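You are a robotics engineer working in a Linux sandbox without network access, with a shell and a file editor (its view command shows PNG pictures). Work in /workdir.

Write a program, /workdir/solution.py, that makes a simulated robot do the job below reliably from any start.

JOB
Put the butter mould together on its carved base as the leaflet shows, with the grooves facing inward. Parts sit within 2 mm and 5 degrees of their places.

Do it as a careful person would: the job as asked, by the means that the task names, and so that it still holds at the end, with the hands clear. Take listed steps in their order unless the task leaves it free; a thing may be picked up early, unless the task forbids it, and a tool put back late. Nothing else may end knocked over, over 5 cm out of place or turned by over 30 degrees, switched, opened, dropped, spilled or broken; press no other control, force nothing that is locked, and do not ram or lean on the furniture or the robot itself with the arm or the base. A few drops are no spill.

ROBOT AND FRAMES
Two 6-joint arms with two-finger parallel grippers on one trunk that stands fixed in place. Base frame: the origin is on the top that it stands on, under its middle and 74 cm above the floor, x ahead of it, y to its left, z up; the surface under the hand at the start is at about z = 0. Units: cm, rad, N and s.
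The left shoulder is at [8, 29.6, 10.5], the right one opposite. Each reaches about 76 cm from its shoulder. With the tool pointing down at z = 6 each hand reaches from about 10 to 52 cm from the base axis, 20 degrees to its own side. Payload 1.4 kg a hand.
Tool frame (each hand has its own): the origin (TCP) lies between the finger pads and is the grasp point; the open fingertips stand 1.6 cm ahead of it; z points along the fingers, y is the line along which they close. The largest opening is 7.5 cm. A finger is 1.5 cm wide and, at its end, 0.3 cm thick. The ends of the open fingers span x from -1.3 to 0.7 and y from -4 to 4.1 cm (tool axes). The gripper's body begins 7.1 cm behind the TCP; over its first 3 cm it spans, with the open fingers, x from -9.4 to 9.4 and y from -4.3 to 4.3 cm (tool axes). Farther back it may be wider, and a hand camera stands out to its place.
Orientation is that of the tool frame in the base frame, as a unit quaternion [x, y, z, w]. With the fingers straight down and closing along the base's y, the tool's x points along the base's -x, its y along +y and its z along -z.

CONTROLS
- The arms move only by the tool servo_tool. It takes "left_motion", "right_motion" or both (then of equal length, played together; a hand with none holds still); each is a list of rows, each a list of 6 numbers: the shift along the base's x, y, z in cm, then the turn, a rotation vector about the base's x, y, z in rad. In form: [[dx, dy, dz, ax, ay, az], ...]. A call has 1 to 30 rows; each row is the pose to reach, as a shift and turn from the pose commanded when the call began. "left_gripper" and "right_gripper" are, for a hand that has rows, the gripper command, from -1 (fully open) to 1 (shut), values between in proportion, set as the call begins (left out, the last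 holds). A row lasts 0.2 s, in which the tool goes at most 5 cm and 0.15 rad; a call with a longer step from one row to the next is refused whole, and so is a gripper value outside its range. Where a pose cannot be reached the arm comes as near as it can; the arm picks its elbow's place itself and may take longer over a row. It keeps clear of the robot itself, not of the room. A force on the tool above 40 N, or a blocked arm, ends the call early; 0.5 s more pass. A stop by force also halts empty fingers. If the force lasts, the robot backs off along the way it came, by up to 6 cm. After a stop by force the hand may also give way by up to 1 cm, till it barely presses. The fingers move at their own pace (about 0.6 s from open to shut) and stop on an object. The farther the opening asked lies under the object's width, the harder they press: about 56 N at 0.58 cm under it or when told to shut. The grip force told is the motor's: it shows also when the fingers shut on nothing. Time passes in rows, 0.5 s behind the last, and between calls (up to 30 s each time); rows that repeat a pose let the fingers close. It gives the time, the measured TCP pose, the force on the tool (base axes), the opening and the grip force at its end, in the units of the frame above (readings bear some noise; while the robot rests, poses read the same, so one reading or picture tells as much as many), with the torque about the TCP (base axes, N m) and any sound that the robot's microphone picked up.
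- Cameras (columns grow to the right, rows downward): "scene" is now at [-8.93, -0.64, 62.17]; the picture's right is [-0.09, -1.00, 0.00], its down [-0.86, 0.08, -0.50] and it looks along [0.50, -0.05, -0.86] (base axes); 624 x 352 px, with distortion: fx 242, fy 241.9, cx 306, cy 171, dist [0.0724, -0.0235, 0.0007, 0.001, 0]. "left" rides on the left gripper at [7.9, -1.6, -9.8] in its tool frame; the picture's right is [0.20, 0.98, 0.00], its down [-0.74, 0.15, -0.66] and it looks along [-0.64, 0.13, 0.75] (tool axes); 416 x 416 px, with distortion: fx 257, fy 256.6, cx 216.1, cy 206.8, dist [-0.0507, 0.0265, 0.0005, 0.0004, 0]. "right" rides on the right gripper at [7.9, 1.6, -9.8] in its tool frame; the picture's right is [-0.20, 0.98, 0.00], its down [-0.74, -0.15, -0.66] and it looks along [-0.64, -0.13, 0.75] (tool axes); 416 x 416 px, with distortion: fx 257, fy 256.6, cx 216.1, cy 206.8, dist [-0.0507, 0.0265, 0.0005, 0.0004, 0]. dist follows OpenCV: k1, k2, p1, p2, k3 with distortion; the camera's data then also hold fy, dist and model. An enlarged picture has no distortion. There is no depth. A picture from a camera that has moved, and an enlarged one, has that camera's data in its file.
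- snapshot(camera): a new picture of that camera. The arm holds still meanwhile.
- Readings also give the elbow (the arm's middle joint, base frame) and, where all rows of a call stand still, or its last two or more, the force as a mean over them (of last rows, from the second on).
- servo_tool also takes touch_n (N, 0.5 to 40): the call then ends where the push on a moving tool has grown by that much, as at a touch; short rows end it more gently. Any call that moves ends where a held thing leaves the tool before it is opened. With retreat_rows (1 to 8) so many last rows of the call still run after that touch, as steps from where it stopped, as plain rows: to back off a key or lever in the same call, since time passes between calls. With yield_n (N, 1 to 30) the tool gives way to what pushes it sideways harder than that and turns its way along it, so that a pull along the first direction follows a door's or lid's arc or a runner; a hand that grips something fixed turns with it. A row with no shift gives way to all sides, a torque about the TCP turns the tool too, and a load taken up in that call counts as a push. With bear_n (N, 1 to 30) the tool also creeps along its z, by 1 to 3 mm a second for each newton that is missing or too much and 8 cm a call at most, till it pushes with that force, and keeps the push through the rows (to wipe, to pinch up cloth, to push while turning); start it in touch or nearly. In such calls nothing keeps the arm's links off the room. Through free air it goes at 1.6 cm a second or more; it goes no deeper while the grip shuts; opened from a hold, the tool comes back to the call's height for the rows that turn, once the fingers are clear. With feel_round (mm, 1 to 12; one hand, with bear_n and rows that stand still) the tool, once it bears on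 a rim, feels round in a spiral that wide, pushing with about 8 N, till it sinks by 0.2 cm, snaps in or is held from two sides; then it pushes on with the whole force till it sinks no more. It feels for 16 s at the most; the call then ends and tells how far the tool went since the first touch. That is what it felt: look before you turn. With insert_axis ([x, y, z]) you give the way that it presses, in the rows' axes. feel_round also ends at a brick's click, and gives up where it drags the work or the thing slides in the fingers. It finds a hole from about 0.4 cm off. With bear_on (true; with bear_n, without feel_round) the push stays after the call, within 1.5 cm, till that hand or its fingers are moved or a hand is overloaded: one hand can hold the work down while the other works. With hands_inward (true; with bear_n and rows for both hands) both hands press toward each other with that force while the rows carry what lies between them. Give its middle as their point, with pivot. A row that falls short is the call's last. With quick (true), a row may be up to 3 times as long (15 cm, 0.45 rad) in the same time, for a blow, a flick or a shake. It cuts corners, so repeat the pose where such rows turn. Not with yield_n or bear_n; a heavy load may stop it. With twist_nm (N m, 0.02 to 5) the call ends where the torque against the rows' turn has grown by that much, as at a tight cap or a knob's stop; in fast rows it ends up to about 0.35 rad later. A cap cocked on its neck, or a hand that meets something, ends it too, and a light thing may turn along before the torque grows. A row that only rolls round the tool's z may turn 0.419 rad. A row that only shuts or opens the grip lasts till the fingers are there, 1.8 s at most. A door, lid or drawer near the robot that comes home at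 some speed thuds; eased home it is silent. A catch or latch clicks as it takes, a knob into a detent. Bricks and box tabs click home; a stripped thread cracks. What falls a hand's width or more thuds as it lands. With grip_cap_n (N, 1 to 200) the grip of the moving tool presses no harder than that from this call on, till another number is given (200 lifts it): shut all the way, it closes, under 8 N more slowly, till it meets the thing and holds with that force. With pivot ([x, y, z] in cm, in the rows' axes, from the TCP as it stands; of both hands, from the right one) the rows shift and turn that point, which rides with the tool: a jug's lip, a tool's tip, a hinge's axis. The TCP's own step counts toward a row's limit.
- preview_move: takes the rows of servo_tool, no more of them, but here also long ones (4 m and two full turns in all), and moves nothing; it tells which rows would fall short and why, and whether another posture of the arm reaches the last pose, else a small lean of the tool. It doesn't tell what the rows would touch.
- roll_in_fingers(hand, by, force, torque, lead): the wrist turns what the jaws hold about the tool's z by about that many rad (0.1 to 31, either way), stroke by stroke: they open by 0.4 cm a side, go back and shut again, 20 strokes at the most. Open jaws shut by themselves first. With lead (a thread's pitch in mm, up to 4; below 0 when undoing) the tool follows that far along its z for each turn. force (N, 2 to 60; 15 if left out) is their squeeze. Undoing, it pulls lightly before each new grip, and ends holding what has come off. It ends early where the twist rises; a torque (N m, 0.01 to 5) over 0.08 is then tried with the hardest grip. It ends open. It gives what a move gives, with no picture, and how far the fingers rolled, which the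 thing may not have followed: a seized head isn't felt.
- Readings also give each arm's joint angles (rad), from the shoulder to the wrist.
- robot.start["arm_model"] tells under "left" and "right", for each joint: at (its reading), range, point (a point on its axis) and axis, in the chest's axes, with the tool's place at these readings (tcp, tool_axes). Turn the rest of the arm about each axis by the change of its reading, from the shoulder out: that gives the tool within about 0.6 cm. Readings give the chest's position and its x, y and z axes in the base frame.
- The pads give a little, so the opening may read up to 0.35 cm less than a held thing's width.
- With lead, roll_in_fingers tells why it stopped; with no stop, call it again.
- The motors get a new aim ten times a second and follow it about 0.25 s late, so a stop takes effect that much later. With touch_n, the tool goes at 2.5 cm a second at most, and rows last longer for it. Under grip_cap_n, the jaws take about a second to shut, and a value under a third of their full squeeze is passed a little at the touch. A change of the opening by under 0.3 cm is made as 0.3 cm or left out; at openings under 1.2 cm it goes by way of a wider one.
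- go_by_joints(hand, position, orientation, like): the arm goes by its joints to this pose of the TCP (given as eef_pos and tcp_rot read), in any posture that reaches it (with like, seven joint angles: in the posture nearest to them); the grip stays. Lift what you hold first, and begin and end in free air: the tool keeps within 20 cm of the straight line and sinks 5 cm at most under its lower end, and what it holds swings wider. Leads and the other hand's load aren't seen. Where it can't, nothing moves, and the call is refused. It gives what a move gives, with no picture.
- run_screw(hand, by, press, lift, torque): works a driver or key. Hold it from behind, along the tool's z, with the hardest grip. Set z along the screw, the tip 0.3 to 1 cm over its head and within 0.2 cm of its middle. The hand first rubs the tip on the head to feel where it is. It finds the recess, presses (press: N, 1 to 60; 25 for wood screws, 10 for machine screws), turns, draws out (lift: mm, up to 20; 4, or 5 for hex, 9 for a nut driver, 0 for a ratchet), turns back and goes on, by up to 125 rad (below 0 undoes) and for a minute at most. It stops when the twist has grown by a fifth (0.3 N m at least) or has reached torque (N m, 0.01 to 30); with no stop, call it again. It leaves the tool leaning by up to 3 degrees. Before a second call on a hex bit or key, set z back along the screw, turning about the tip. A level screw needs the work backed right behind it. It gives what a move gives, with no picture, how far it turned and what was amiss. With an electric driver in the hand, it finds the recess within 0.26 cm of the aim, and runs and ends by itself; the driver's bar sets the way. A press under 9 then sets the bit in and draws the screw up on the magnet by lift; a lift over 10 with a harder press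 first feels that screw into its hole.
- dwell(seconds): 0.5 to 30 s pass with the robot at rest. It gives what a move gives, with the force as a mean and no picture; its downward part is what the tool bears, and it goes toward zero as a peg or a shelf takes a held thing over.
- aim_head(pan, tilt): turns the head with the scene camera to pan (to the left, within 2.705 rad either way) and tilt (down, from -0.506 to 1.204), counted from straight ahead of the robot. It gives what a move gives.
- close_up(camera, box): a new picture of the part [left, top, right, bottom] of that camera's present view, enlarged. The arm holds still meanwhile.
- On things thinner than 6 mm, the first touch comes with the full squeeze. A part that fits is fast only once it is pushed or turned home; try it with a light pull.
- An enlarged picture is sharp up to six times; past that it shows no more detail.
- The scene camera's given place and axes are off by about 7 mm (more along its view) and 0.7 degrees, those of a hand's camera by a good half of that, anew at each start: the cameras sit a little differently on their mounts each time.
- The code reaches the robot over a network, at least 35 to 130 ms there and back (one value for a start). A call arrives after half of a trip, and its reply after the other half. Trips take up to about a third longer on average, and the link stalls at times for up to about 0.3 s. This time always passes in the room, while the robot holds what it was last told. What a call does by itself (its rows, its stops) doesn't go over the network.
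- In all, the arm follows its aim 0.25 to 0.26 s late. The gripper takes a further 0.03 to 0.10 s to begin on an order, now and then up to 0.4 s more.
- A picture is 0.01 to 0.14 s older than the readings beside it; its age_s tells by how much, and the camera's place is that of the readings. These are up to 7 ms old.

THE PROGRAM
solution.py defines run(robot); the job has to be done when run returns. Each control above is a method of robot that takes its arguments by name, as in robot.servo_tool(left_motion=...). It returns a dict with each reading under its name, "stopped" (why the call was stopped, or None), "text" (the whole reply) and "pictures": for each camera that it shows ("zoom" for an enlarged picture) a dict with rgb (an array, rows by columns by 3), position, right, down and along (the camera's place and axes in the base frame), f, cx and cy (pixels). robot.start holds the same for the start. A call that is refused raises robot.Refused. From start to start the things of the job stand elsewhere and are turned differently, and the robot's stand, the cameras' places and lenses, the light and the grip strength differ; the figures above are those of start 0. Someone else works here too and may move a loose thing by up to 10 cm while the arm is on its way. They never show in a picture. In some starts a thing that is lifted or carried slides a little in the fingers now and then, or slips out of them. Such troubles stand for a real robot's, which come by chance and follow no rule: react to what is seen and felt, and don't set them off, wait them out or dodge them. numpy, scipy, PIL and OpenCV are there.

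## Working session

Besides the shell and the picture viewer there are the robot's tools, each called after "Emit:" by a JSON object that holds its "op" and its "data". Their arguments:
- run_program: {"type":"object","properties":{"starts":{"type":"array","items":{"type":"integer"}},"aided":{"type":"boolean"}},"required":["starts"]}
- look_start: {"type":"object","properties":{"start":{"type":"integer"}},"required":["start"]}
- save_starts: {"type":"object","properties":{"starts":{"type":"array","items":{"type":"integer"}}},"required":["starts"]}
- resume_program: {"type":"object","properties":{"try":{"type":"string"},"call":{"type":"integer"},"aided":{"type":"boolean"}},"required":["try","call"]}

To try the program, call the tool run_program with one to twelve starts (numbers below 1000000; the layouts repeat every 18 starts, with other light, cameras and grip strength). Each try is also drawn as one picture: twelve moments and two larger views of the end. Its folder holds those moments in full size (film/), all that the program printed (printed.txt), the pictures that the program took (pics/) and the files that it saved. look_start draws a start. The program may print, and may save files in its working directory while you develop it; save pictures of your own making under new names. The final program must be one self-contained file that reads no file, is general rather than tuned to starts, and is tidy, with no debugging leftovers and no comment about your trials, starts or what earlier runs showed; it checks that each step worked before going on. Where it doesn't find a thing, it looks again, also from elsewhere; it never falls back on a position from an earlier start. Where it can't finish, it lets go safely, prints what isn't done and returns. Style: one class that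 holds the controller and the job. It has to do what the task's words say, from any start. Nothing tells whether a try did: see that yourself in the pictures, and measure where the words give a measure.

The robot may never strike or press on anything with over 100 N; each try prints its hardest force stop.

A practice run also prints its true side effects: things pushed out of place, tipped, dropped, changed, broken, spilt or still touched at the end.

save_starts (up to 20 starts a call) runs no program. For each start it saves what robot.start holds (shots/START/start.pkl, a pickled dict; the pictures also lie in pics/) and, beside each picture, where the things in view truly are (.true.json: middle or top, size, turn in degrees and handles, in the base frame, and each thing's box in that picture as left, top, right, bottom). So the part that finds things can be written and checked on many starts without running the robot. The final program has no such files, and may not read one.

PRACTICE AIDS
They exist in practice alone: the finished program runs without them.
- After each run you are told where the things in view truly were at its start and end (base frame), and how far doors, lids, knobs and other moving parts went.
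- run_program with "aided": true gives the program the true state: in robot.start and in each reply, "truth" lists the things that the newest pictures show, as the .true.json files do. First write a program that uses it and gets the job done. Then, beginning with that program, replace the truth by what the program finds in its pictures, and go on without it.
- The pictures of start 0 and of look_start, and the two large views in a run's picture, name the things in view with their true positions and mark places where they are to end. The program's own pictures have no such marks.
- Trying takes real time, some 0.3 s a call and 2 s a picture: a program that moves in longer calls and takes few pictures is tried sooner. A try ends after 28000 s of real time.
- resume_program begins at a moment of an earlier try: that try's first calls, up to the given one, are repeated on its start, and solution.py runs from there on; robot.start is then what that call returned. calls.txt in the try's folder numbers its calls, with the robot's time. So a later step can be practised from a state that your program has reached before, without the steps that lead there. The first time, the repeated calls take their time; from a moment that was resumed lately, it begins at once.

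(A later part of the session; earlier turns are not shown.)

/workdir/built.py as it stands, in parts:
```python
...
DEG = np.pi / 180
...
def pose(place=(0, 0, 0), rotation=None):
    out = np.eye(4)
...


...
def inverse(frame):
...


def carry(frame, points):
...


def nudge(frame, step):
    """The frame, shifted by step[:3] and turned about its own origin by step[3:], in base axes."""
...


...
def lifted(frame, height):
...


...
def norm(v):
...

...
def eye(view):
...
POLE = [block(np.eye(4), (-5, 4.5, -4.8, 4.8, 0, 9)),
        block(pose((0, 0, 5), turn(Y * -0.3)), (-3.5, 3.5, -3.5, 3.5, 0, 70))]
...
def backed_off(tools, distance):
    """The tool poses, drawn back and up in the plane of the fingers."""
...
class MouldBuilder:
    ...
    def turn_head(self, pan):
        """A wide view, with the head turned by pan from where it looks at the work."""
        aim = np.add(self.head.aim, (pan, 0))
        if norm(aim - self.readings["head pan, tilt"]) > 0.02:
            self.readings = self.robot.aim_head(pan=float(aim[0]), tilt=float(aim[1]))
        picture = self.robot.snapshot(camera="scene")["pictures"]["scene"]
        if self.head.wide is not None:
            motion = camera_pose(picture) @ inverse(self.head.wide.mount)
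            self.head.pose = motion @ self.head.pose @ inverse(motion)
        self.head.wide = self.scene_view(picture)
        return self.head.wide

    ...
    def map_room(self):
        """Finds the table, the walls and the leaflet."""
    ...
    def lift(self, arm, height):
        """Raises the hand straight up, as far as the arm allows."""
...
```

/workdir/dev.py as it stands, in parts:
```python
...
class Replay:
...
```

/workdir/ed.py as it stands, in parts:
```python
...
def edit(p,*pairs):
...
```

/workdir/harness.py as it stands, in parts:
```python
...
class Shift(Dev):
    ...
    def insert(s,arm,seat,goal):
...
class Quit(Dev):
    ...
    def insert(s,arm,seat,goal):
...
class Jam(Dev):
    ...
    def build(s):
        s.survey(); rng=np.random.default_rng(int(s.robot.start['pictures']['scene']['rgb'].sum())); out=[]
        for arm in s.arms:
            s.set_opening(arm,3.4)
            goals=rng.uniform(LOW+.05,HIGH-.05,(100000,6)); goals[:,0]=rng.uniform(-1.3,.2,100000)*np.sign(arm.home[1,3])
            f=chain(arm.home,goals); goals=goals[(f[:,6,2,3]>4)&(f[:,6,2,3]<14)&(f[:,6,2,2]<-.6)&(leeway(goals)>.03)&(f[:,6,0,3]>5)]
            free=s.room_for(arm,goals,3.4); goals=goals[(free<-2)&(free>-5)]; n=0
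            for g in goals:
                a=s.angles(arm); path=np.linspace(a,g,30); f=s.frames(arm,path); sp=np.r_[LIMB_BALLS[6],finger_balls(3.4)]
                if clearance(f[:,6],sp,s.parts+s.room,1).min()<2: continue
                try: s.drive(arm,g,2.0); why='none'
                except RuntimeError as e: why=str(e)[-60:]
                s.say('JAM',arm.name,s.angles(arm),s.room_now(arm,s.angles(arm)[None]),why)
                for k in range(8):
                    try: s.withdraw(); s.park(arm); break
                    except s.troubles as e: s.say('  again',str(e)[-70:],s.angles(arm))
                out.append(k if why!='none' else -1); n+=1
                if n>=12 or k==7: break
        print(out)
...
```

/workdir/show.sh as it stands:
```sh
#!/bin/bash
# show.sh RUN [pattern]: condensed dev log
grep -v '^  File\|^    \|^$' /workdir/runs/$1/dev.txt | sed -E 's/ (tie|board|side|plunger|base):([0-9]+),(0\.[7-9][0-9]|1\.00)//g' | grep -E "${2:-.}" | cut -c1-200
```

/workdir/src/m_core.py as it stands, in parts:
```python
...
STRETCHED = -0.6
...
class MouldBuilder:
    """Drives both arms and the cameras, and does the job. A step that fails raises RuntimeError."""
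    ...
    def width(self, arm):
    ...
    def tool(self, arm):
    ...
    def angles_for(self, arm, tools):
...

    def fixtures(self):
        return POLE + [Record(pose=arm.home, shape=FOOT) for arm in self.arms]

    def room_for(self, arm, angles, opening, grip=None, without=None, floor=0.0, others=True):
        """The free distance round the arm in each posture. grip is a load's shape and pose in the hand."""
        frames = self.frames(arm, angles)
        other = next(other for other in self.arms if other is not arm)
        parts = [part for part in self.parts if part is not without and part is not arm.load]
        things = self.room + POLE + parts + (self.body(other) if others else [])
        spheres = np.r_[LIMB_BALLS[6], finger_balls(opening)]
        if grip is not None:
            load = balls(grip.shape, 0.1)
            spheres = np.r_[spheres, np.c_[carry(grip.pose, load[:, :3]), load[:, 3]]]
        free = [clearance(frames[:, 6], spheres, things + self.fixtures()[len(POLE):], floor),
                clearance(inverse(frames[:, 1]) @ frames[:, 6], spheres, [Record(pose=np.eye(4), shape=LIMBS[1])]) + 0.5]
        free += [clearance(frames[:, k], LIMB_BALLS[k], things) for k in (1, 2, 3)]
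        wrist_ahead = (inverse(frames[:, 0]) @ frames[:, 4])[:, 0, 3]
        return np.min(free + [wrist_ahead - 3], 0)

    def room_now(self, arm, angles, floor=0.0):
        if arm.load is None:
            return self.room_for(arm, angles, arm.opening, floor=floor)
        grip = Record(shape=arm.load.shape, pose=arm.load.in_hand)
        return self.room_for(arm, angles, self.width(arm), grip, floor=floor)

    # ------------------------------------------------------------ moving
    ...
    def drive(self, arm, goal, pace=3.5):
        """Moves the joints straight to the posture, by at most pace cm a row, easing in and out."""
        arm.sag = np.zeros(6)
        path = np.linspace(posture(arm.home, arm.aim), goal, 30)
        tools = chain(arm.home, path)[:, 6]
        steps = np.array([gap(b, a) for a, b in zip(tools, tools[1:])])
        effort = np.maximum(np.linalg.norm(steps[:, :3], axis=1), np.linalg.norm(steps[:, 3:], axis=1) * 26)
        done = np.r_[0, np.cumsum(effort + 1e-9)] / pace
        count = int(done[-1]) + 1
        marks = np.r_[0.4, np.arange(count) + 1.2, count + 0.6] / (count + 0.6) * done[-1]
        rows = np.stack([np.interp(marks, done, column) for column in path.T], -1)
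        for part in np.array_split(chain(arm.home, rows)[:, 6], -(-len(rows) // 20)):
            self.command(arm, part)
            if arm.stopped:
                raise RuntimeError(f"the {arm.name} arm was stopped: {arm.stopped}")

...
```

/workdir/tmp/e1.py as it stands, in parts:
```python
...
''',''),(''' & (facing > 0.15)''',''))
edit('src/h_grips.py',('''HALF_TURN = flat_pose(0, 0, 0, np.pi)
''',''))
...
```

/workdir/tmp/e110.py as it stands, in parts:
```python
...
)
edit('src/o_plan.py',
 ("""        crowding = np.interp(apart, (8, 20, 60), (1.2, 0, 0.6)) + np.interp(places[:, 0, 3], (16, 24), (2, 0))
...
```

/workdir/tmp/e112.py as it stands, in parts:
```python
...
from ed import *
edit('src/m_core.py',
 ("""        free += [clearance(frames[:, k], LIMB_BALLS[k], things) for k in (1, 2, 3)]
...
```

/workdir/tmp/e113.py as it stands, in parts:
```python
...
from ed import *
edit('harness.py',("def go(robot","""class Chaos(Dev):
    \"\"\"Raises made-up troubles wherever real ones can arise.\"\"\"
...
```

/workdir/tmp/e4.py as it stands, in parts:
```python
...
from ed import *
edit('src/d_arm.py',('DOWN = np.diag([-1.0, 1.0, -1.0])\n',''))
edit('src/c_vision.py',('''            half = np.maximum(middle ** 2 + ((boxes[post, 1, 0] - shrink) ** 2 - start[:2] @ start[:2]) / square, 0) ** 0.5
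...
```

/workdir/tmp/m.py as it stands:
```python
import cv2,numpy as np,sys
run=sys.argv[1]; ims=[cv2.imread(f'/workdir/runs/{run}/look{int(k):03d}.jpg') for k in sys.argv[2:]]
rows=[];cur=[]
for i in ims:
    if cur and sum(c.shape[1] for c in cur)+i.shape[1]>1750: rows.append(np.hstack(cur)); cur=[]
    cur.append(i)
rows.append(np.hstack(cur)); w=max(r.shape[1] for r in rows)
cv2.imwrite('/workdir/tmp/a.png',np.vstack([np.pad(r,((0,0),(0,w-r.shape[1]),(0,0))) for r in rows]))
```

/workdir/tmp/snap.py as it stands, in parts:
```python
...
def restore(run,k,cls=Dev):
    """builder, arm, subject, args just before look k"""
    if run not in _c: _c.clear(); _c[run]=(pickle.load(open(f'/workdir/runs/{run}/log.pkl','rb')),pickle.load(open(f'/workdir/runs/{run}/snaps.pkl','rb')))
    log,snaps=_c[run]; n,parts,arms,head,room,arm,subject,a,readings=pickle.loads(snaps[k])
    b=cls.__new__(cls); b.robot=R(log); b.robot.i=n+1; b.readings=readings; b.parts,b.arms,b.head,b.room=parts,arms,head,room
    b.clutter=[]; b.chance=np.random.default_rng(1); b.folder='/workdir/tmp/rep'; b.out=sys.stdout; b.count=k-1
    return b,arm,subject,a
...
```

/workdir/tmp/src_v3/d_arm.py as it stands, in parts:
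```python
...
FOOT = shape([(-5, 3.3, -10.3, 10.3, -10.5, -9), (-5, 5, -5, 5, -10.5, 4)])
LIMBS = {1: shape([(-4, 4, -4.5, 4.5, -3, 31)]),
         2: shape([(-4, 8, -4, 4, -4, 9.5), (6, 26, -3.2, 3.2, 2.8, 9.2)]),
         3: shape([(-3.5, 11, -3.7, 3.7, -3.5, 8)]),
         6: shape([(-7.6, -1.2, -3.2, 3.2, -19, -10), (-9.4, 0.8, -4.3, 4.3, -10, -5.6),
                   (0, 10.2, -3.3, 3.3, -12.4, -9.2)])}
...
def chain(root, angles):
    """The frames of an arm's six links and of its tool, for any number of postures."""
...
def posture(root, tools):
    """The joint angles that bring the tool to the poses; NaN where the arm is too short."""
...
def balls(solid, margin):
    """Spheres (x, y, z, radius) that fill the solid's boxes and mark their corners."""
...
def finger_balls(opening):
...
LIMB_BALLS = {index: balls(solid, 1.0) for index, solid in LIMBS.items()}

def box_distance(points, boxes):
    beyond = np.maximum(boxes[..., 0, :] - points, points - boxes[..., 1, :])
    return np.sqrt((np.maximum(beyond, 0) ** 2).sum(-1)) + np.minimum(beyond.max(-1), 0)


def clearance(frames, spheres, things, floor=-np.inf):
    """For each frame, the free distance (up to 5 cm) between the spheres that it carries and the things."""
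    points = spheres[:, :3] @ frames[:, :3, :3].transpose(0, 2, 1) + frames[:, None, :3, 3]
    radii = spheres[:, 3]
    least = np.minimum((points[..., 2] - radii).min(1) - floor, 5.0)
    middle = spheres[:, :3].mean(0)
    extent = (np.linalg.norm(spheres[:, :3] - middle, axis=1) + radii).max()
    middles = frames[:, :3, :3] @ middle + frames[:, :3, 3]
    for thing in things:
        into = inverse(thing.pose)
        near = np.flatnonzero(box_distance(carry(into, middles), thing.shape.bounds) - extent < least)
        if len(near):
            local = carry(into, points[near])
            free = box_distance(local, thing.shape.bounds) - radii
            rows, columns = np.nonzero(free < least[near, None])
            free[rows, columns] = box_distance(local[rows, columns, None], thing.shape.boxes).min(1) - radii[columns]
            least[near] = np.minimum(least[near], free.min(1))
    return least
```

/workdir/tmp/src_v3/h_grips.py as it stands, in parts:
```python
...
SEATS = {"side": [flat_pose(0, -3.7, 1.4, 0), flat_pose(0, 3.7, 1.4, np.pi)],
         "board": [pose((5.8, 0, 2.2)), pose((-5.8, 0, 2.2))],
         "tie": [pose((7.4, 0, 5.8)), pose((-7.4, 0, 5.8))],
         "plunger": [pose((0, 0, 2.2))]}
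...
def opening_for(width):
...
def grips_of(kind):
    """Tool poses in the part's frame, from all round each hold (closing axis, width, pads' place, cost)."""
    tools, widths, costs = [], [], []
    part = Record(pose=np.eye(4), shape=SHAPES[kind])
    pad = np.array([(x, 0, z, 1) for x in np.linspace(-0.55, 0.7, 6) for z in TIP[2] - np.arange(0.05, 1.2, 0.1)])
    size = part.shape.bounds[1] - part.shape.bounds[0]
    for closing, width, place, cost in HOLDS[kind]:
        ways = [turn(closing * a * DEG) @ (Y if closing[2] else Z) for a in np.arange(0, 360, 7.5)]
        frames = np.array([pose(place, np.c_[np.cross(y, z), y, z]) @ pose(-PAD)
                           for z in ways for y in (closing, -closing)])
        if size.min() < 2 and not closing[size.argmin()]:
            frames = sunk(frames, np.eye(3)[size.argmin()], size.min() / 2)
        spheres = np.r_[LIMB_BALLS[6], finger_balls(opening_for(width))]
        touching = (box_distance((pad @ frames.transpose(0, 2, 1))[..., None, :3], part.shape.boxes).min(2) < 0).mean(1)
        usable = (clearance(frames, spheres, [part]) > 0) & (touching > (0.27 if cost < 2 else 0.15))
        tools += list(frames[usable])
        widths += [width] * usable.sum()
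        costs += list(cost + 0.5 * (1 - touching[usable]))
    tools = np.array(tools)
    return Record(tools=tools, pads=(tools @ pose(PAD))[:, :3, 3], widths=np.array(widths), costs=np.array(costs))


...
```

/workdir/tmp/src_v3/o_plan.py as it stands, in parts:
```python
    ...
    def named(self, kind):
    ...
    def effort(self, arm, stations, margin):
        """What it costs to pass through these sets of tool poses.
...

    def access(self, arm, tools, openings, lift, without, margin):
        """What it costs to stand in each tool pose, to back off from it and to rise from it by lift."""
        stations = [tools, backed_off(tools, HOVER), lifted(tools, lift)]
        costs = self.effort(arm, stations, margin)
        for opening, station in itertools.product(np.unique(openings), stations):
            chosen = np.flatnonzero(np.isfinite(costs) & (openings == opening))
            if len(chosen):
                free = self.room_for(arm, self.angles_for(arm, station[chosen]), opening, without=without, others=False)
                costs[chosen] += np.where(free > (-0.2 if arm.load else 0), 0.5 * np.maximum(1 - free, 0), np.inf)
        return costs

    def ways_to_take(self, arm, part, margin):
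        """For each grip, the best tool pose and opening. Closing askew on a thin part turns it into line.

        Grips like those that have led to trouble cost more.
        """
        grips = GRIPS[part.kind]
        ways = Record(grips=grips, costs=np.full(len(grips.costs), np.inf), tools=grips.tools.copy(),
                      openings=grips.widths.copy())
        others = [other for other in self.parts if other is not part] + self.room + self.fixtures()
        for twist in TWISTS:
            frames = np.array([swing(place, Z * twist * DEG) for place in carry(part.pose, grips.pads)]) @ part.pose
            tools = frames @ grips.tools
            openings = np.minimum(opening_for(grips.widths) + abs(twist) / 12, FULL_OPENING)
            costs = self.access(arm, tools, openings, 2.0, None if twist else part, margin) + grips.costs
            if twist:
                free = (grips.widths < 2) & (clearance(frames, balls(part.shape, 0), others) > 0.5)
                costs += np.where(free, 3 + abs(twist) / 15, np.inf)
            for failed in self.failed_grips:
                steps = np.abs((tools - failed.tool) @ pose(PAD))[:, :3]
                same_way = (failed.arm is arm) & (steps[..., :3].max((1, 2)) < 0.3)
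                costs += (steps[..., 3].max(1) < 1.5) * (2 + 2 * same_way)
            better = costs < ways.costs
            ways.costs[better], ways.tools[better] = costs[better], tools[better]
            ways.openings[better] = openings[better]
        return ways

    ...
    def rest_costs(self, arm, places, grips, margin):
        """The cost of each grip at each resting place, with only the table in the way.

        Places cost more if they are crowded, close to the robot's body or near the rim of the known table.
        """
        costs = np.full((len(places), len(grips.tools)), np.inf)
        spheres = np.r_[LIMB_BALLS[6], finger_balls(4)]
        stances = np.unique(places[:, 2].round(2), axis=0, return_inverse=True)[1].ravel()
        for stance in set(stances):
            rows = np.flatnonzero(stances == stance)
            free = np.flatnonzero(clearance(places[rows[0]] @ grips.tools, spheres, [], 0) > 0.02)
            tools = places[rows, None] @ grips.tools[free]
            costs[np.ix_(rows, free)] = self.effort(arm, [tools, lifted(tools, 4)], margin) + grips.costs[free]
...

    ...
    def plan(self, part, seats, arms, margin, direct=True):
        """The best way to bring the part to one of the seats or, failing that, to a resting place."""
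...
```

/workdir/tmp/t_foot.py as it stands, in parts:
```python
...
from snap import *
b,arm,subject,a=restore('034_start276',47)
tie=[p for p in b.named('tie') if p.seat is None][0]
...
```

```bash
cd /workdir && python3 - <<'E'
from ed import edit
edit('src/m_core.py',
('''        """Moves the joints straight to the posture, by at most pace cm a row, easing in and out."""
''','''        """Moves the joints straight to the posture, by at most pace cm a row. It eases out, the more if stretched."""
'''),
('''        count = int(done[-1]) + 1
        marks = np.r_[0.4, np.arange(count) + 1.2, count + 0.6] / (count + 0.6) * done[-1]
''','''        count = int(1.6 * done[-1] + np.interp(goal[2], (STRETCHED, 0), (10, 3)))
        marks = np.sin(np.linspace(0, np.pi / 2, count + 1)[1:]) ** 2 * done[-1]
'''),
('''        return POLE + [Record(pose=arm.home, shape=FOOT) for arm in self.arms]
''','''        return POLE + [Record(pose=arm.root, shape=FOOT) for arm in self.arms]
'''),
('''    def room_for(self, arm, angles, opening, grip=None, without=None, floor=0.0, others=True):
        """The free distance round the arm in each posture. grip is a load's shape and pose in the hand."""
''','''    def room_for(self, arm, angles, spheres, without=None, floor=0.0, others=True):
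        """The free distance between the room and the arm in each posture. The spheres fill the hand and its load."""
'''),
('''        spheres = np.r_[LIMB_BALLS[6], finger_balls(opening)]
        if grip is not None:
            load = balls(grip.shape, 0.1)
            spheres = np.r_[spheres, np.c_[carry(grip.pose, load[:, :3]), load[:, 3]]]
        free = [clearance(frames[:, 6], spheres, things + self.fixtures()[len(POLE):], floor),
                clearance(inverse(frames[:, 1]) @ frames[:, 6], spheres, [Record(pose=np.eye(4), shape=LIMBS[1])]) + 0.5]
        free += [clearance(frames[:, k], LIMB_BALLS[k], things) for k in (1, 2, 3)]
        wrist_ahead = (inverse(frames[:, 0]) @ frames[:, 4])[:, 0, 3]
        return np.min(free + [wrist_ahead - 3], 0)

    def room_now(self, arm, angles, floor=0.0):
        if arm.load is None:
            return self.room_for(arm, angles, arm.opening, floor=floor)
        grip = Record(shape=arm.load.shape, pose=arm.load.in_hand)
        return self.room_for(arm, angles, self.width(arm), grip, floor=floor)
''','''        free = [clearance(frames[:, k], LIMB_BALLS[k], things) for k in (1, 2, 3)]
        return np.min(free + [clearance(frames[:, 6], spheres, things + self.fixtures()[len(POLE):], floor)], 0)

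    def room_now(self, arm, angles, floor=0.0):
        spheres = hand_balls(arm.opening if arm.load is None else self.width(arm))
        if arm.load is not None:
            load = balls(arm.load.shape, 0.1)
            spheres = np.r_[spheres, np.c_[carry(arm.load.in_hand, load[:, :3]), load[:, 3]]]
        return np.minimum(self.room_for(arm, angles, spheres, floor=floor), own_room(angles, spheres))
'''))
edit('src/d_arm.py',
('''def box_distance(''','''def hand_balls(opening):
    return np.r_[LIMB_BALLS[6], finger_balls(opening)]


def box_distance('''),
('''            least[near] = np.minimum(least[near], free.min(1))
    return least
''','''            least[near] = np.minimum(least[near], free.min(1))
    return least


def own_room(angles, spheres):
    """How far the hand's spheres keep from its own upper arm, and the wrist from the shoulder's axis."""
    frames = chain(np.eye(4), angles)
    free = clearance(inverse(frames[:, 1]) @ frames[:, 6], spheres, [Record(pose=np.eye(4), shape=LIMBS[1])])
    return np.minimum(free + 0.5, (inverse(frames[:, 0]) @ frames[:, 4])[:, 0, 3] - 3)
'''))
edit('src/h_grips.py',('spheres = np.r_[LIMB_BALLS[6], finger_balls(opening_for(width))]','spheres = hand_balls(opening_for(width))'))
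edit('src/o_plan.py',
('''                free = self.room_for(arm, self.angles_for(arm, station[chosen]), opening, without=without, others=False)
                costs[chosen] += np.where(free > (-0.2 if arm.load else 0), 0.5 * np.maximum(1 - free, 0), np.inf)
''','''                angles, spheres = self.angles_for(arm, station[chosen]), hand_balls(opening)
                free, own = self.room_for(arm, angles, spheres, without, others=False), own_room(angles, spheres)
                tightness = 0.5 * np.maximum(1 - np.minimum(free, own), 0) + 3 * np.maximum(-own, 0)
                costs[chosen] += np.where((free > (-0.2 if arm.load else 0)) & (own > -1.5), tightness, np.inf)
'''),
('''        spheres = np.r_[LIMB_BALLS[6], finger_balls(4)]
''',''),
('clearance(places[rows[0]] @ grips.tools, spheres, [], 0)','clearance(places[rows[0]] @ grips.tools, hand_balls(4), [], 0)'),
('''                costs += np.where(free, 3 + abs(twist) / 15, np.inf)
''','''                off_centre = np.linalg.norm(grips.pads[:, :2], axis=1)
                costs += np.where(free, 3 + abs(twist) / 15 + off_centre * (twist / 45) ** 2, np.inf)
'''))
edit('harness.py',('free=s.room_for(arm,goals,3.4)','free=s.room_now(arm,goals)'))
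E
grep -n "room_for\|arm.home" src/*.py | cut -c1-160; cat > tmp/t_foot2.py <<'E'
import sys; sys.path.insert(0,'/workdir/tmp')
from snap import *
for run,k in(('034_start276',47),('034_start276',48),('034_start294',45)):
    b,arm,subject,a=restore(run,k); 
    log=b.robot.log; b2=MouldBuilder(Replay(log)); b2.robot.i=[e[0] for e in log].index('aim_head'); b2.readings=log[b2.robot.i-1][2]; b2.map_room()
    b.bare,b.inland,b.table,b.failed_grips=b2.bare,b2.inland,b2.table,[]
    for a in b.arms:
        if a.load: a.load.in_hand=None; a.load=None
    tie=min(b.named('tie'),key=lambda p:p.pose[1,3]-p.pose[0,3]*-1); p0=tie.pose
    for d in [(0,0,0),(-1,0,0),(0,-1,0),(-1,-1,0),(-2,-2,0),(-3,-3,0),(0,0,15),(0,0,-15),(0,0,40),(0,0,90)]:
        tie.pose=tie.rest=nudge(p0,np.r_[d[0],d[1],0,0,0,d[2]*DEG]); print(d,end=' '); b.plan(tie,SEATS['tie'],b.arms,.07)
E
python3 tmp/t_foot2.py | cut -c1-150
```

```text
src/m_core.py:52:        return posture(arm.home, self.read_pose(arm.name))
src/m_core.py:70:    def room_for(self, arm, angles, spheres, without=None, floor=0.0, others=True):
src/m_core.py:84:        return np.minimum(self.room_for(arm, angles, spheres, floor=floor), own_room(angles, spheres))
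src/m_core.py:104:        path = np.linspace(posture(arm.home, arm.aim), goal, 30)
src/m_core.py:105:        tools = chain(arm.home, path)[:, 6]
src/m_core.py:112:        for part in np.array_split(chain(arm.home, rows)[:, 6], -(-len(rows) // 20)):
src/m_core.py:191:        goal = FOLDED + np.eye(6)[0] * azimuth * np.sign(arm.home[1, 3])
src/n_survey.py:56:        near = np.min([np.linalg.norm(places - arm.home[:3, 3], axis=-1) for arm in self.arms], 0) < 82
src/n_survey.py:157:                arm.root, arm.bias, arm.doubt, arm.lost = arm.home, np.zeros(6), FIRST_DOUBT, False
src/o_plan.py:29:                free, own = self.room_for(arm, angles, spheres, without, others=False), own_room(angles, spheres)
src/o_plan.py:148:        arm, worst = min(self.arms, key=lambda arm: norm(arm.home[:3, 3] - frame[:3, 3])), 0
src/q_job.py:14:        if norm((angles[0] - posture(arm.home, arm.aim)) * np.maximum(SWEEP, 30)) > 2.5:
src/q_job.py:17:        self.command(arm, chain(arm.home, angles)[:, 6])
(0, 0, 0) 209 310s plan tie at [ 16.11 -25.67] n=2 right cost 15.8 slant 15 twist -20 pad [ 0.  -3.8  1.9] -> rest [ 46. -24.  -0.]
(-1, 0, 0) 209 310s plan tie at [ 15.11 -25.67] n=2 right cost 23.0 slant 8 twist -55 pad [ 0.  -3.8  1.9] -> rest [ 47.  -19.5  -0. ]
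(0, -1, 0) 209 310s plan tie at [ 16.11 -26.67] n=2 right cost 10.7 slant 22 twist 0 pad [ 0.  -3.8  1.9] -> rest [ 47. -21.  -0.]
(-1, -1, 0) 209 310s plan tie at [ 15.11 -26.67] n=2 right cost 23.0 slant 22 twist -55 pad [ 0.  -3.8  1.9] -> rest [ 45.5 -25.   -0. ]
(-2, -2, 0) 209 310s plan tie at [ 14.11 -27.67] n=2 right cost 11.2 slant 30 twist 0 pad [ 0.  -3.8  1.9] -> rest [ 48. -19.  -0.]
(-3, -3, 0) 209 310s plan tie at [ 13.11 -28.67] n=2 right cost 12.4 slant 30 twist 0 pad [ 0.  -3.8  1.9] -> rest [ 45. -24.  -0.]
(0, 0, 15) 209 310s plan tie at [ 16.11 -25.67] n=2 right cost 22.0 slant 8 twist 40 pad [ 0.  -3.8  1.9] -> rest [ 45.  -24.5  -0. ]
(0, 0, -15) 209 310s plan tie at [ 16.11 -25.67] n=2 right cost 5.6 slant 38 twist 0 pad [0.  0.  2.6] -> seat [7.4 0.  5.8]
(0, 0, 40) 209 310s plan tie none
(0, 0, 90) 209 310s plan tie at [ 16.11 -25.67] n=2 right cost 6.8 slant 30 twist 0 pad [0.  0.  2.4] -> seat [7.4 0.  5.8]
(0, 0, 0) 233 328s plan tie at [ 16.12 -25.71] n=2 right cost 20.4 slant 30 twist -40 pad [0.  0.  2.4] -> seat [7.4 0.  5.8]
(-1, 0, 0) 233 328s plan tie at [ 15.12 -25.71] n=2 right cost 23.3 slant 7 twist -55 pad [ 0.  -3.8  1.9] -> rest [ 46. -23.  -0.]
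(0, -1, 0) 233 328s plan tie at [ 16.12 -26.71] n=2 right cost 10.8 slant 15 twist 0 pad [ 0.  -3.8  1.9] -> rest [ 46. -23.  -0.]
(-1, -1, 0) 233 328s plan tie at [ 15.12 -26.71] n=2 right cost 11.3 slant 22 twist 0 pad [ 0.  -3.8  1.9] -> rest [ 49. -21.  -0.]
(-2, -2, 0) 233 328s plan tie at [ 14.12 -27.71] n=2 right cost 11.7 slant 22 twist 0 pad [ 0.  -3.8  1.9] -> rest [ 45.5 -26.   -0. ]
(-3, -3, 0) 233 328s plan tie at [ 13.12 -28.71] n=2 right cost 12.7 slant 30 twist 0 pad [ 0.  -3.8  1.9] -> rest [ 44.5 -25.   -0. ]
(0, 0, 15) 233 328s plan tie at [ 16.12 -25.71] n=2 right cost 19.4 slant 8 twist 40 pad [ 0.  -3.8  1.9] -> rest [ 47. -19.  -0.]
(0, 0, -15) 233 328s plan tie at [ 16.12 -25.71] n=2 right cost 7.3 slant 38 twist 0 pad [0.  0.  2.6] -> seat [7.4 0.  5.8]
(0, 0, 40) 233 328s plan tie at [ 16.12 -25.71] n=2 right cost 20.0 slant 15 twist 20 pad [ 0.  -3.8  1.9] -> rest [ 44.5 -24.   -0. ]
(0, 0, 90) 233 328s plan tie at [ 16.12 -25.71] n=2 right cost 5.8 slant 23 twist 0 pad [0.  0.  2.4] -> seat [7.4 0.  5.8]
(0, 0, 0) 202 295s plan tie at [ 16.43 -25.11] n=2 right cost 26.7 slant 30 twist -40 pad [0.  0.  2.4] -> rest [ 48. -20.  -0.]
(-1, 0, 0) 202 295s plan tie none
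(0, -1, 0) 202 295s plan tie at [ 16.43 -26.11] n=2 right cost 19.6 slant 22 twist -40 pad [ 0.  -3.8  1.9] -> rest [ 45. -24.  -0.]
(-1, -1, 0) 202 295s plan tie at [ 15.43 -26.11] n=2 right cost 23.3 slant 22 twist -55 pad [ 0.  -3.8  1.9] -> rest [ 47. -23.  -0.]
(-2, -2, 0) 202 295s plan tie none
(-3, -3, 0) 202 295s plan tie at [ 13.43 -28.11] n=2 right cost 12.6 slant 30 twist 0 pad [ 0.  -3.8  1.9] -> rest [ 47.5 -18.   -0. ]
(0, 0, 15) 202 295s plan tie at [ 16.43 -25.11] n=2 right cost 24.1 slant 8 twist 55 pad [ 0.  -3.8  1.9] -> rest [ 47.  -19.5  -0. ]
(0, 0, -15) 202 295s plan tie at [ 16.43 -25.11] n=2 right cost 10.8 slant 38 twist 0 pad [0.  0.  2.2] -> rest [ 47. -21.  -0.]
(0, 0, 40) 202 295s plan tie none
(0, 0, 90) 202 295s plan tie at [ 16.43 -25.11] n=2 right cost 11.5 slant 23 twist 0 pad [0.  3.8 1.9] -> rest [ 44.5 -25.   -0. ]
```

```bash
cd /workdir && python3 tmp/m.py 034_start276 1 3 5; ./show.sh 034_start276 | sed -n '12,26p' | grep look;  ./show.sh 034_start294 | grep look | head -8
```

```text
38 53s   look5 l sw=0.45 hand[2.1 -0.8 -1.7 | 2.02 0.26 0.68] st=0.8
38 53s   look6 l sw=0.45 hand[2.4 -2.5 -0.7 | 2.15 0.39 0.78] st=1.0
38 53s   look7 l sw=0.45 hand[2.1 1.7 -2.5 | 1.80 0.27 0.52] st=0.7
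41 56s   look8 l sw=0.00 hand[0.8 -0.2 -0.3 | -0.07 0.04 0.10] st=0.5
41 56s   look9 l sw=0.00 hand[1.3 -2.3 -0.1 | 0.03 0.05 0.21] st=1.3
41 56s   look10 l sw=0.00 hand[-0.1 2.6 0.0 | -0.10 0.06 -0.09] st=1.3
23 35s   look1 r sw=0.48 hand[17.4 -17.1 1.2 | -4.45 -1.83 -0.72] st=2.1 base:125,0.29
23 35s   look2 r sw=0.58 hand[17.4 -17.1 1.2 | -4.45 -1.83 -0.72] st=2.1 base:125,0.29
23 35s   look3 r sw=0.58 hand[10.7 -0.7 -3.9 | -2.61 -0.23 1.00] st=1.3 base:67,0.28 plunger:15,0.35 side:102,0.44
23 35s   look4 r sw=0.58 hand[-0.4 14.8 -3.5 | 1.64 -0.63 -0.75] st=1.3 base:18,0.69 plunger:17,0.00 side:113,0.14
37 50s   look5 r sw=0.43 hand[8.8 -12.6 -8.4 | -3.38 -0.21 0.48] st=1.6
37 50s   look6 r sw=0.43 hand[10.8 -15.6 -7.4 | -3.32 0.07 0.89] st=1.9 base:94,0.50 side:58,0.69
37 50s   look7 r sw=0.43 hand[-1.5 1.9 3.0 | -5.03 0.73 0.16] st=2.3 base:84,0.43 side:81,0.61 side:64,0.60
41 54s   look8 r sw=0.00 hand[2.4 0.8 0.4 | 0.07 -0.31 -0.20] st=1.2
```

View /workdir/tmp/a.png

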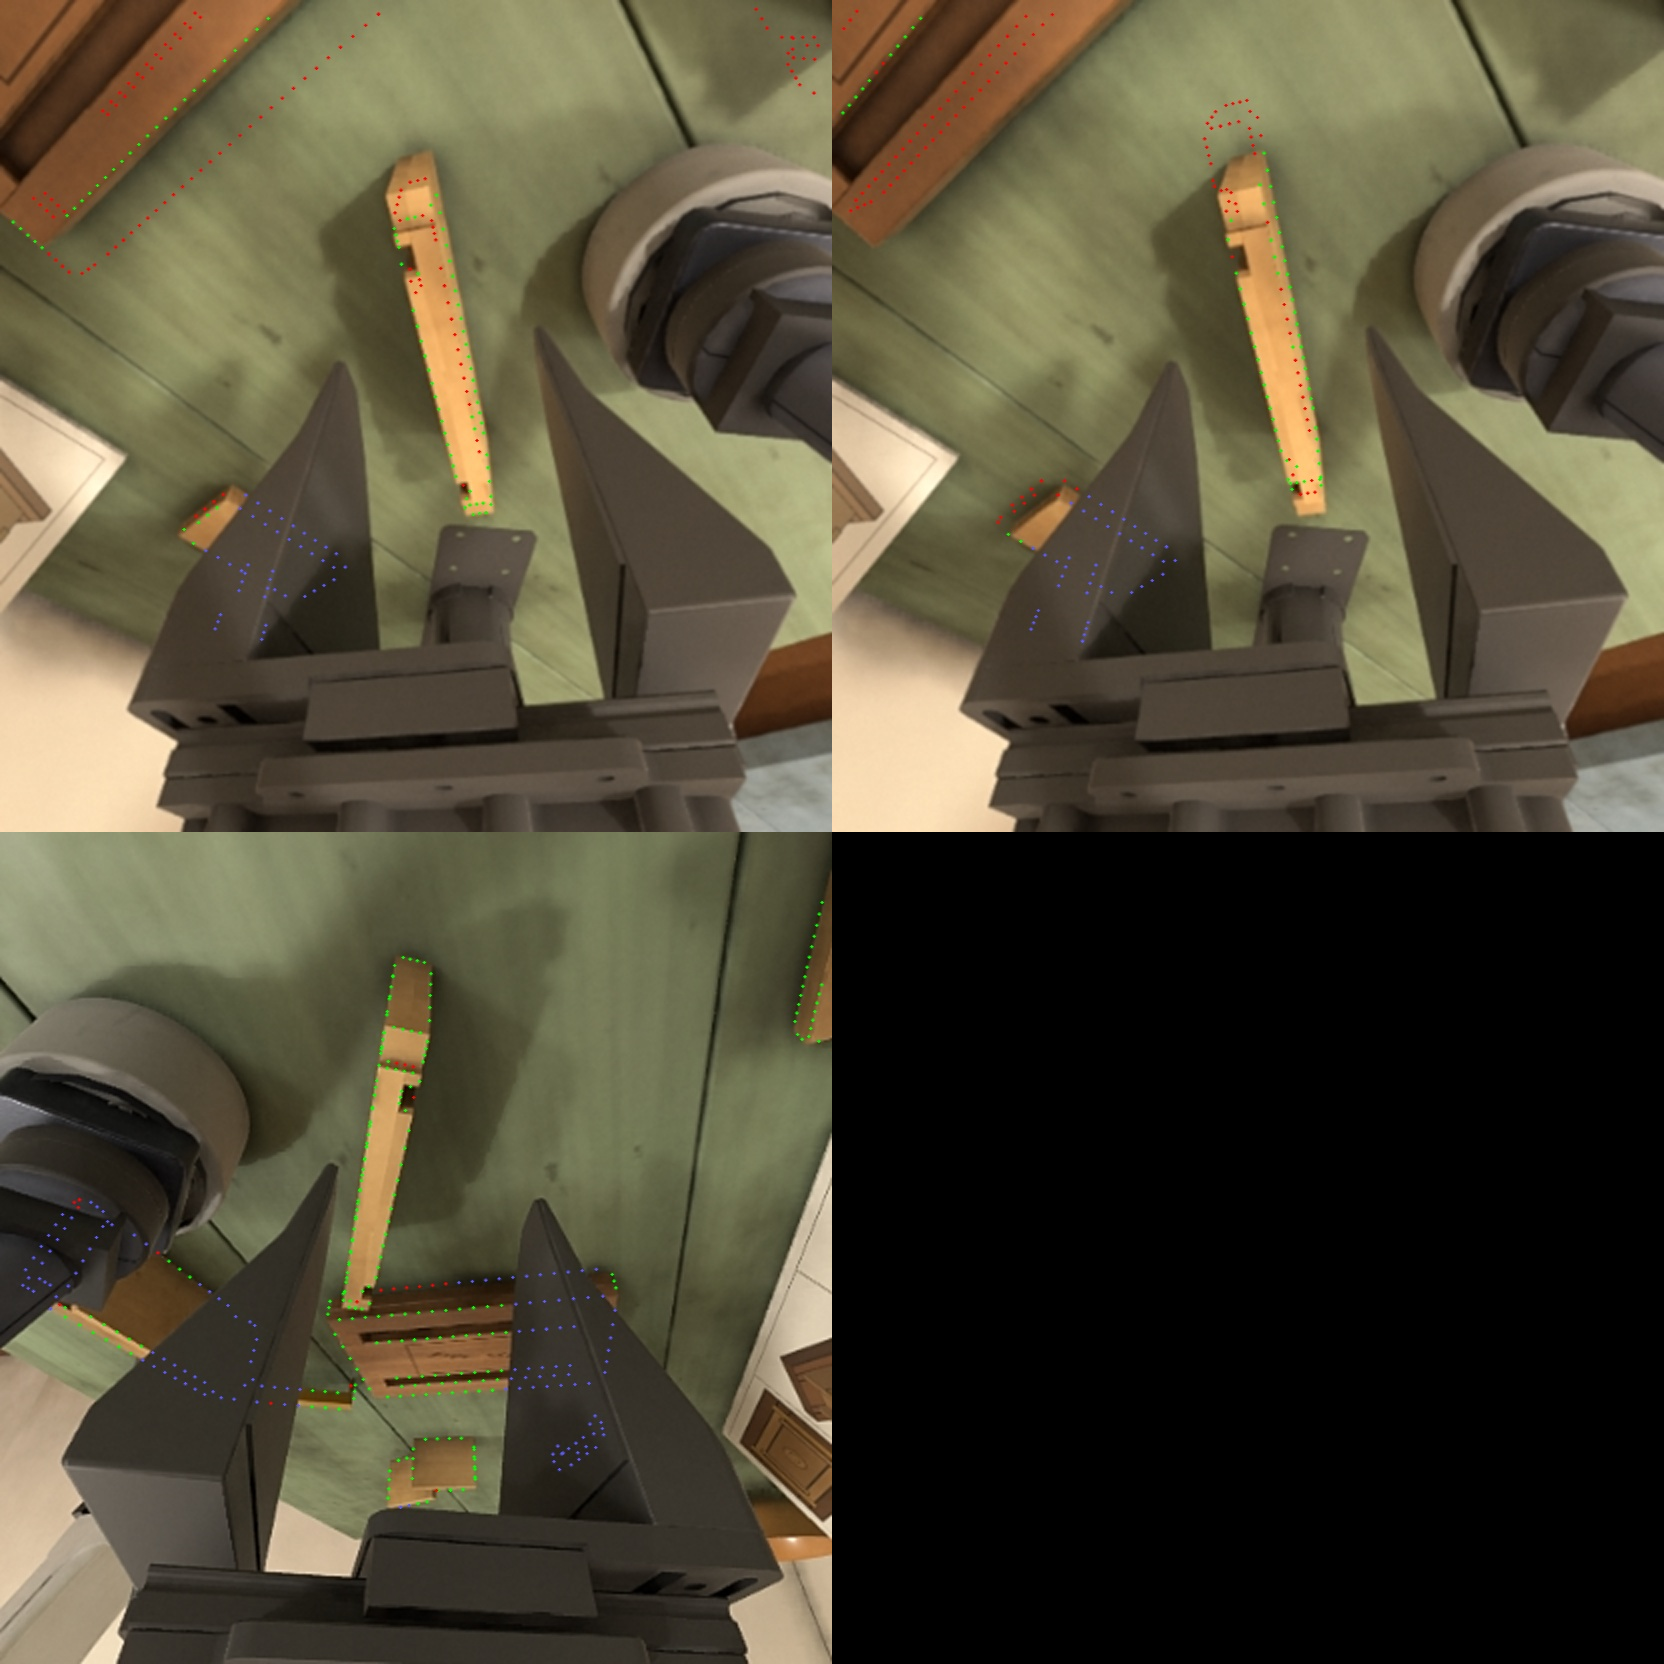

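```bash
cd /workdir && python3 - <<'E'
from ed import edit
s=open('src/m_core.py').read()
a=s.index('    def room_for('); b=s.index('    def room_now(')
s=s[:a]+'''    def obstacles(self, arm, without=None):
        return self.room + POLE + [part for part in self.parts if part is not without and part is not arm.load]

    def room_for(self, arm, angles, spheres, things, floor=0.0):
        """The free distance between the things and the arm in each posture. The spheres ride with the tool."""
        frames = self.frames(arm, angles)
        free = [clearance(frames[:, k], LIMB_BALLS[k], things) for k in (1, 2, 3)]
        return np.min(free + [clearance(frames[:, 6], spheres, things + self.feet(), floor)], 0)

'''+s[b:]
open('src/m_core.py','w').write(s)
edit('src/m_core.py',
('''        return np.minimum(self.room_for(arm, angles, spheres, floor=floor), own_room(angles, spheres))
''','''        things = self.obstacles(arm) + [piece for other in self.arms if other is not arm for piece in self.body(other)]
        return np.minimum(self.room_for(arm, angles, spheres, things, floor), own_room(angles, spheres))
'''),
('''    def fixtures(self):
        return POLE + [Record(pose=arm.root, shape=FOOT) for arm in self.arms]
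''','''    def feet(self):
        return [Record(pose=arm.root, shape=FOOT) for arm in self.arms]

    def fixtures(self):
        return POLE + self.feet()
'''))
s=open('src/o_plan.py').read()
a=s.index('    def access('); b=s.index('    def ways_to_take(')
s=s[:a]+'''    def access(self, arm, tools, openings, lift, without, margin):
        """What it costs to stand in each tool pose, to back off from it and to rise from it by lift.

        The fingers must be free. The safety margin round the hand's body and the arm may be used up, at a price.
        """
        stations = [tools, backed_off(tools, HOVER), lifted(tools, lift)]
        costs, things = self.effort(arm, stations, margin), self.obstacles(arm, without)
        for opening, station in itertools.product(np.unique(openings), stations):
            chosen = np.flatnonzero(np.isfinite(costs) & (openings == opening))
            if len(chosen):
                angles = self.angles_for(arm, station[chosen])
                fingers = clearance(station[chosen], finger_balls(opening), things + self.feet(), 0)
                body, own = self.room_for(arm, angles, LIMB_BALLS[6], things), own_room(angles, hand_balls(opening))
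                price = 0.5 * np.maximum(1 - np.min([fingers, body, own], 0), 0)
                price += 8 * np.maximum(-body, 0) + 3 * np.maximum(-own, 0)
                usable = (fingers > (-0.2 if arm.load else 0)) & (body > -0.8) & (own > -1.5)
                costs[chosen] += np.where(usable, price, np.inf)
        return costs

'''+s[b:]
open('src/o_plan.py','w').write(s)
E
python3 tmp/t_foot2.py | cut -c1-150
```

```text
(0, 0, 0) 209 310s plan tie at [ 16.11 -25.67] n=2 right cost 12.5 slant 15 twist 0 pad [ 0.  -3.8  1.9] -> rest [ 46. -24.  -0.]
(-1, 0, 0) 209 310s plan tie at [ 15.11 -25.67] n=2 right cost 23.0 slant 8 twist -55 pad [ 0.  -3.8  1.9] -> rest [ 47.  -19.5  -0. ]
(0, -1, 0) 209 310s plan tie at [ 16.11 -26.67] n=2 right cost 8.1 slant 30 twist 0 pad [0.  0.  2.4] -> seat [7.4 0.  5.8]
(-1, -1, 0) 209 310s plan tie at [ 15.11 -26.67] n=2 right cost 11.1 slant 22 twist 0 pad [ 0.  -3.8  1.9] -> rest [ 45.5 -25.   -0. ]
(-2, -2, 0) 209 310s plan tie at [ 14.11 -27.67] n=2 right cost 11.2 slant 30 twist 0 pad [ 0.  -3.8  1.9] -> rest [ 48. -19.  -0.]
(-3, -3, 0) 209 310s plan tie at [ 13.11 -28.67] n=2 right cost 12.4 slant 30 twist 0 pad [ 0.  -3.8  1.9] -> rest [ 45. -24.  -0.]
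(0, 0, 15) 209 310s plan tie at [ 16.11 -25.67] n=2 right cost 22.0 slant 8 twist 40 pad [ 0.  -3.8  1.9] -> rest [ 45.  -24.5  -0. ]
(0, 0, -15) 209 310s plan tie at [ 16.11 -25.67] n=2 right cost 5.6 slant 38 twist 0 pad [0.  0.  2.6] -> seat [7.4 0.  5.8]
(0, 0, 40) 209 310s plan tie at [ 16.11 -25.67] n=2 right cost 37.8 slant 38 twist 20 pad [ 0.  -3.8  1.9] -> rest [ 48. -17.  -0.]
(0, 0, 90) 209 310s plan tie at [ 16.11 -25.67] n=2 right cost 5.8 slant 30 twist 0 pad [0.  0.  2.4] -> seat [7.4 0.  5.8]
(0, 0, 0) 233 328s plan tie at [ 16.12 -25.71] n=2 right cost 12.3 slant 15 twist 0 pad [ 0.  -3.8  1.9] -> rest [ 49.5 -17.5  -0. ]
(-1, 0, 0) 233 328s plan tie at [ 15.12 -25.71] n=2 right cost 17.8 slant 22 twist 0 pad [ 0.  -3.8  1.9] -> rest [ 46. -23.  -0.]
(0, -1, 0) 233 328s plan tie at [ 16.12 -26.71] n=2 right cost 7.6 slant 30 twist 0 pad [0.  0.  2.4] -> seat [7.4 0.  5.8]
(-1, -1, 0) 233 328s plan tie at [ 15.12 -26.71] n=2 right cost 11.3 slant 22 twist 0 pad [ 0.  -3.8  1.9] -> rest [ 49. -21.  -0.]
(-2, -2, 0) 233 328s plan tie at [ 14.12 -27.71] n=2 right cost 11.7 slant 22 twist 0 pad [ 0.  -3.8  1.9] -> rest [ 45.5 -26.   -0. ]
(-3, -3, 0) 233 328s plan tie at [ 13.12 -28.71] n=2 right cost 12.7 slant 30 twist 0 pad [ 0.  -3.8  1.9] -> rest [ 44.5 -25.   -0. ]
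(0, 0, 15) 233 328s plan tie at [ 16.12 -25.71] n=2 right cost 19.4 slant 8 twist 40 pad [ 0.  -3.8  1.9] -> rest [ 47. -19.  -0.]
(0, 0, -15) 233 328s plan tie at [ 16.12 -25.71] n=2 right cost 7.3 slant 38 twist 0 pad [0.  0.  2.6] -> seat [7.4 0.  5.8]
(0, 0, 40) 233 328s plan tie at [ 16.12 -25.71] n=2 right cost 20.0 slant 15 twist 20 pad [ 0.  -3.8  1.9] -> rest [ 44.5 -24.   -0. ]
(0, 0, 90) 233 328s plan tie at [ 16.12 -25.71] n=2 right cost 5.8 slant 23 twist 0 pad [0.  0.  2.4] -> seat [7.4 0.  5.8]
(0, 0, 0) 202 295s plan tie at [ 16.43 -25.11] n=2 right cost 16.7 slant 22 twist -55 pad [0.  0.  2.6] -> seat [7.4 0.  5.8]
(-1, 0, 0) 202 295s plan tie none
(0, -1, 0) 202 295s plan tie at [ 16.43 -26.11] n=2 right cost 15.8 slant 38 twist 0 pad [ 0.  -3.8  1.9] -> rest [ 47.  -20.5  -0. ]
(-1, -1, 0) 202 295s plan tie at [ 15.43 -26.11] n=2 right cost 23.3 slant 22 twist -55 pad [ 0.  -3.8  1.9] -> rest [ 47. -23.  -0.]
(-2, -2, 0) 202 295s plan tie at [ 14.43 -27.11] n=2 right cost 17.9 slant 22 twist 0 pad [ 0.  -3.8  1.9] -> rest [ 45.  -23.5  -0. ]
(-3, -3, 0) 202 295s plan tie at [ 13.43 -28.11] n=2 right cost 12.6 slant 30 twist 0 pad [ 0.  -3.8  1.9] -> rest [ 47.5 -18.   -0. ]
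(0, 0, 15) 202 295s plan tie at [ 16.43 -25.11] n=2 right cost 24.1 slant 8 twist 55 pad [ 0.  -3.8  1.9] -> rest [ 47.  -19.5  -0. ]
(0, 0, -15) 202 295s plan tie at [ 16.43 -25.11] n=2 right cost 10.8 slant 38 twist 0 pad [0.  0.  2.2] -> rest [ 47. -21.  -0.]
(0, 0, 40) 202 295s plan tie none
(0, 0, 90) 202 295s plan tie at [ 16.43 -25.11] n=2 right cost 7.8 slant 23 twist 0 pad [0.  0.  2.6] -> seat [7.4 0.  5.8]
```

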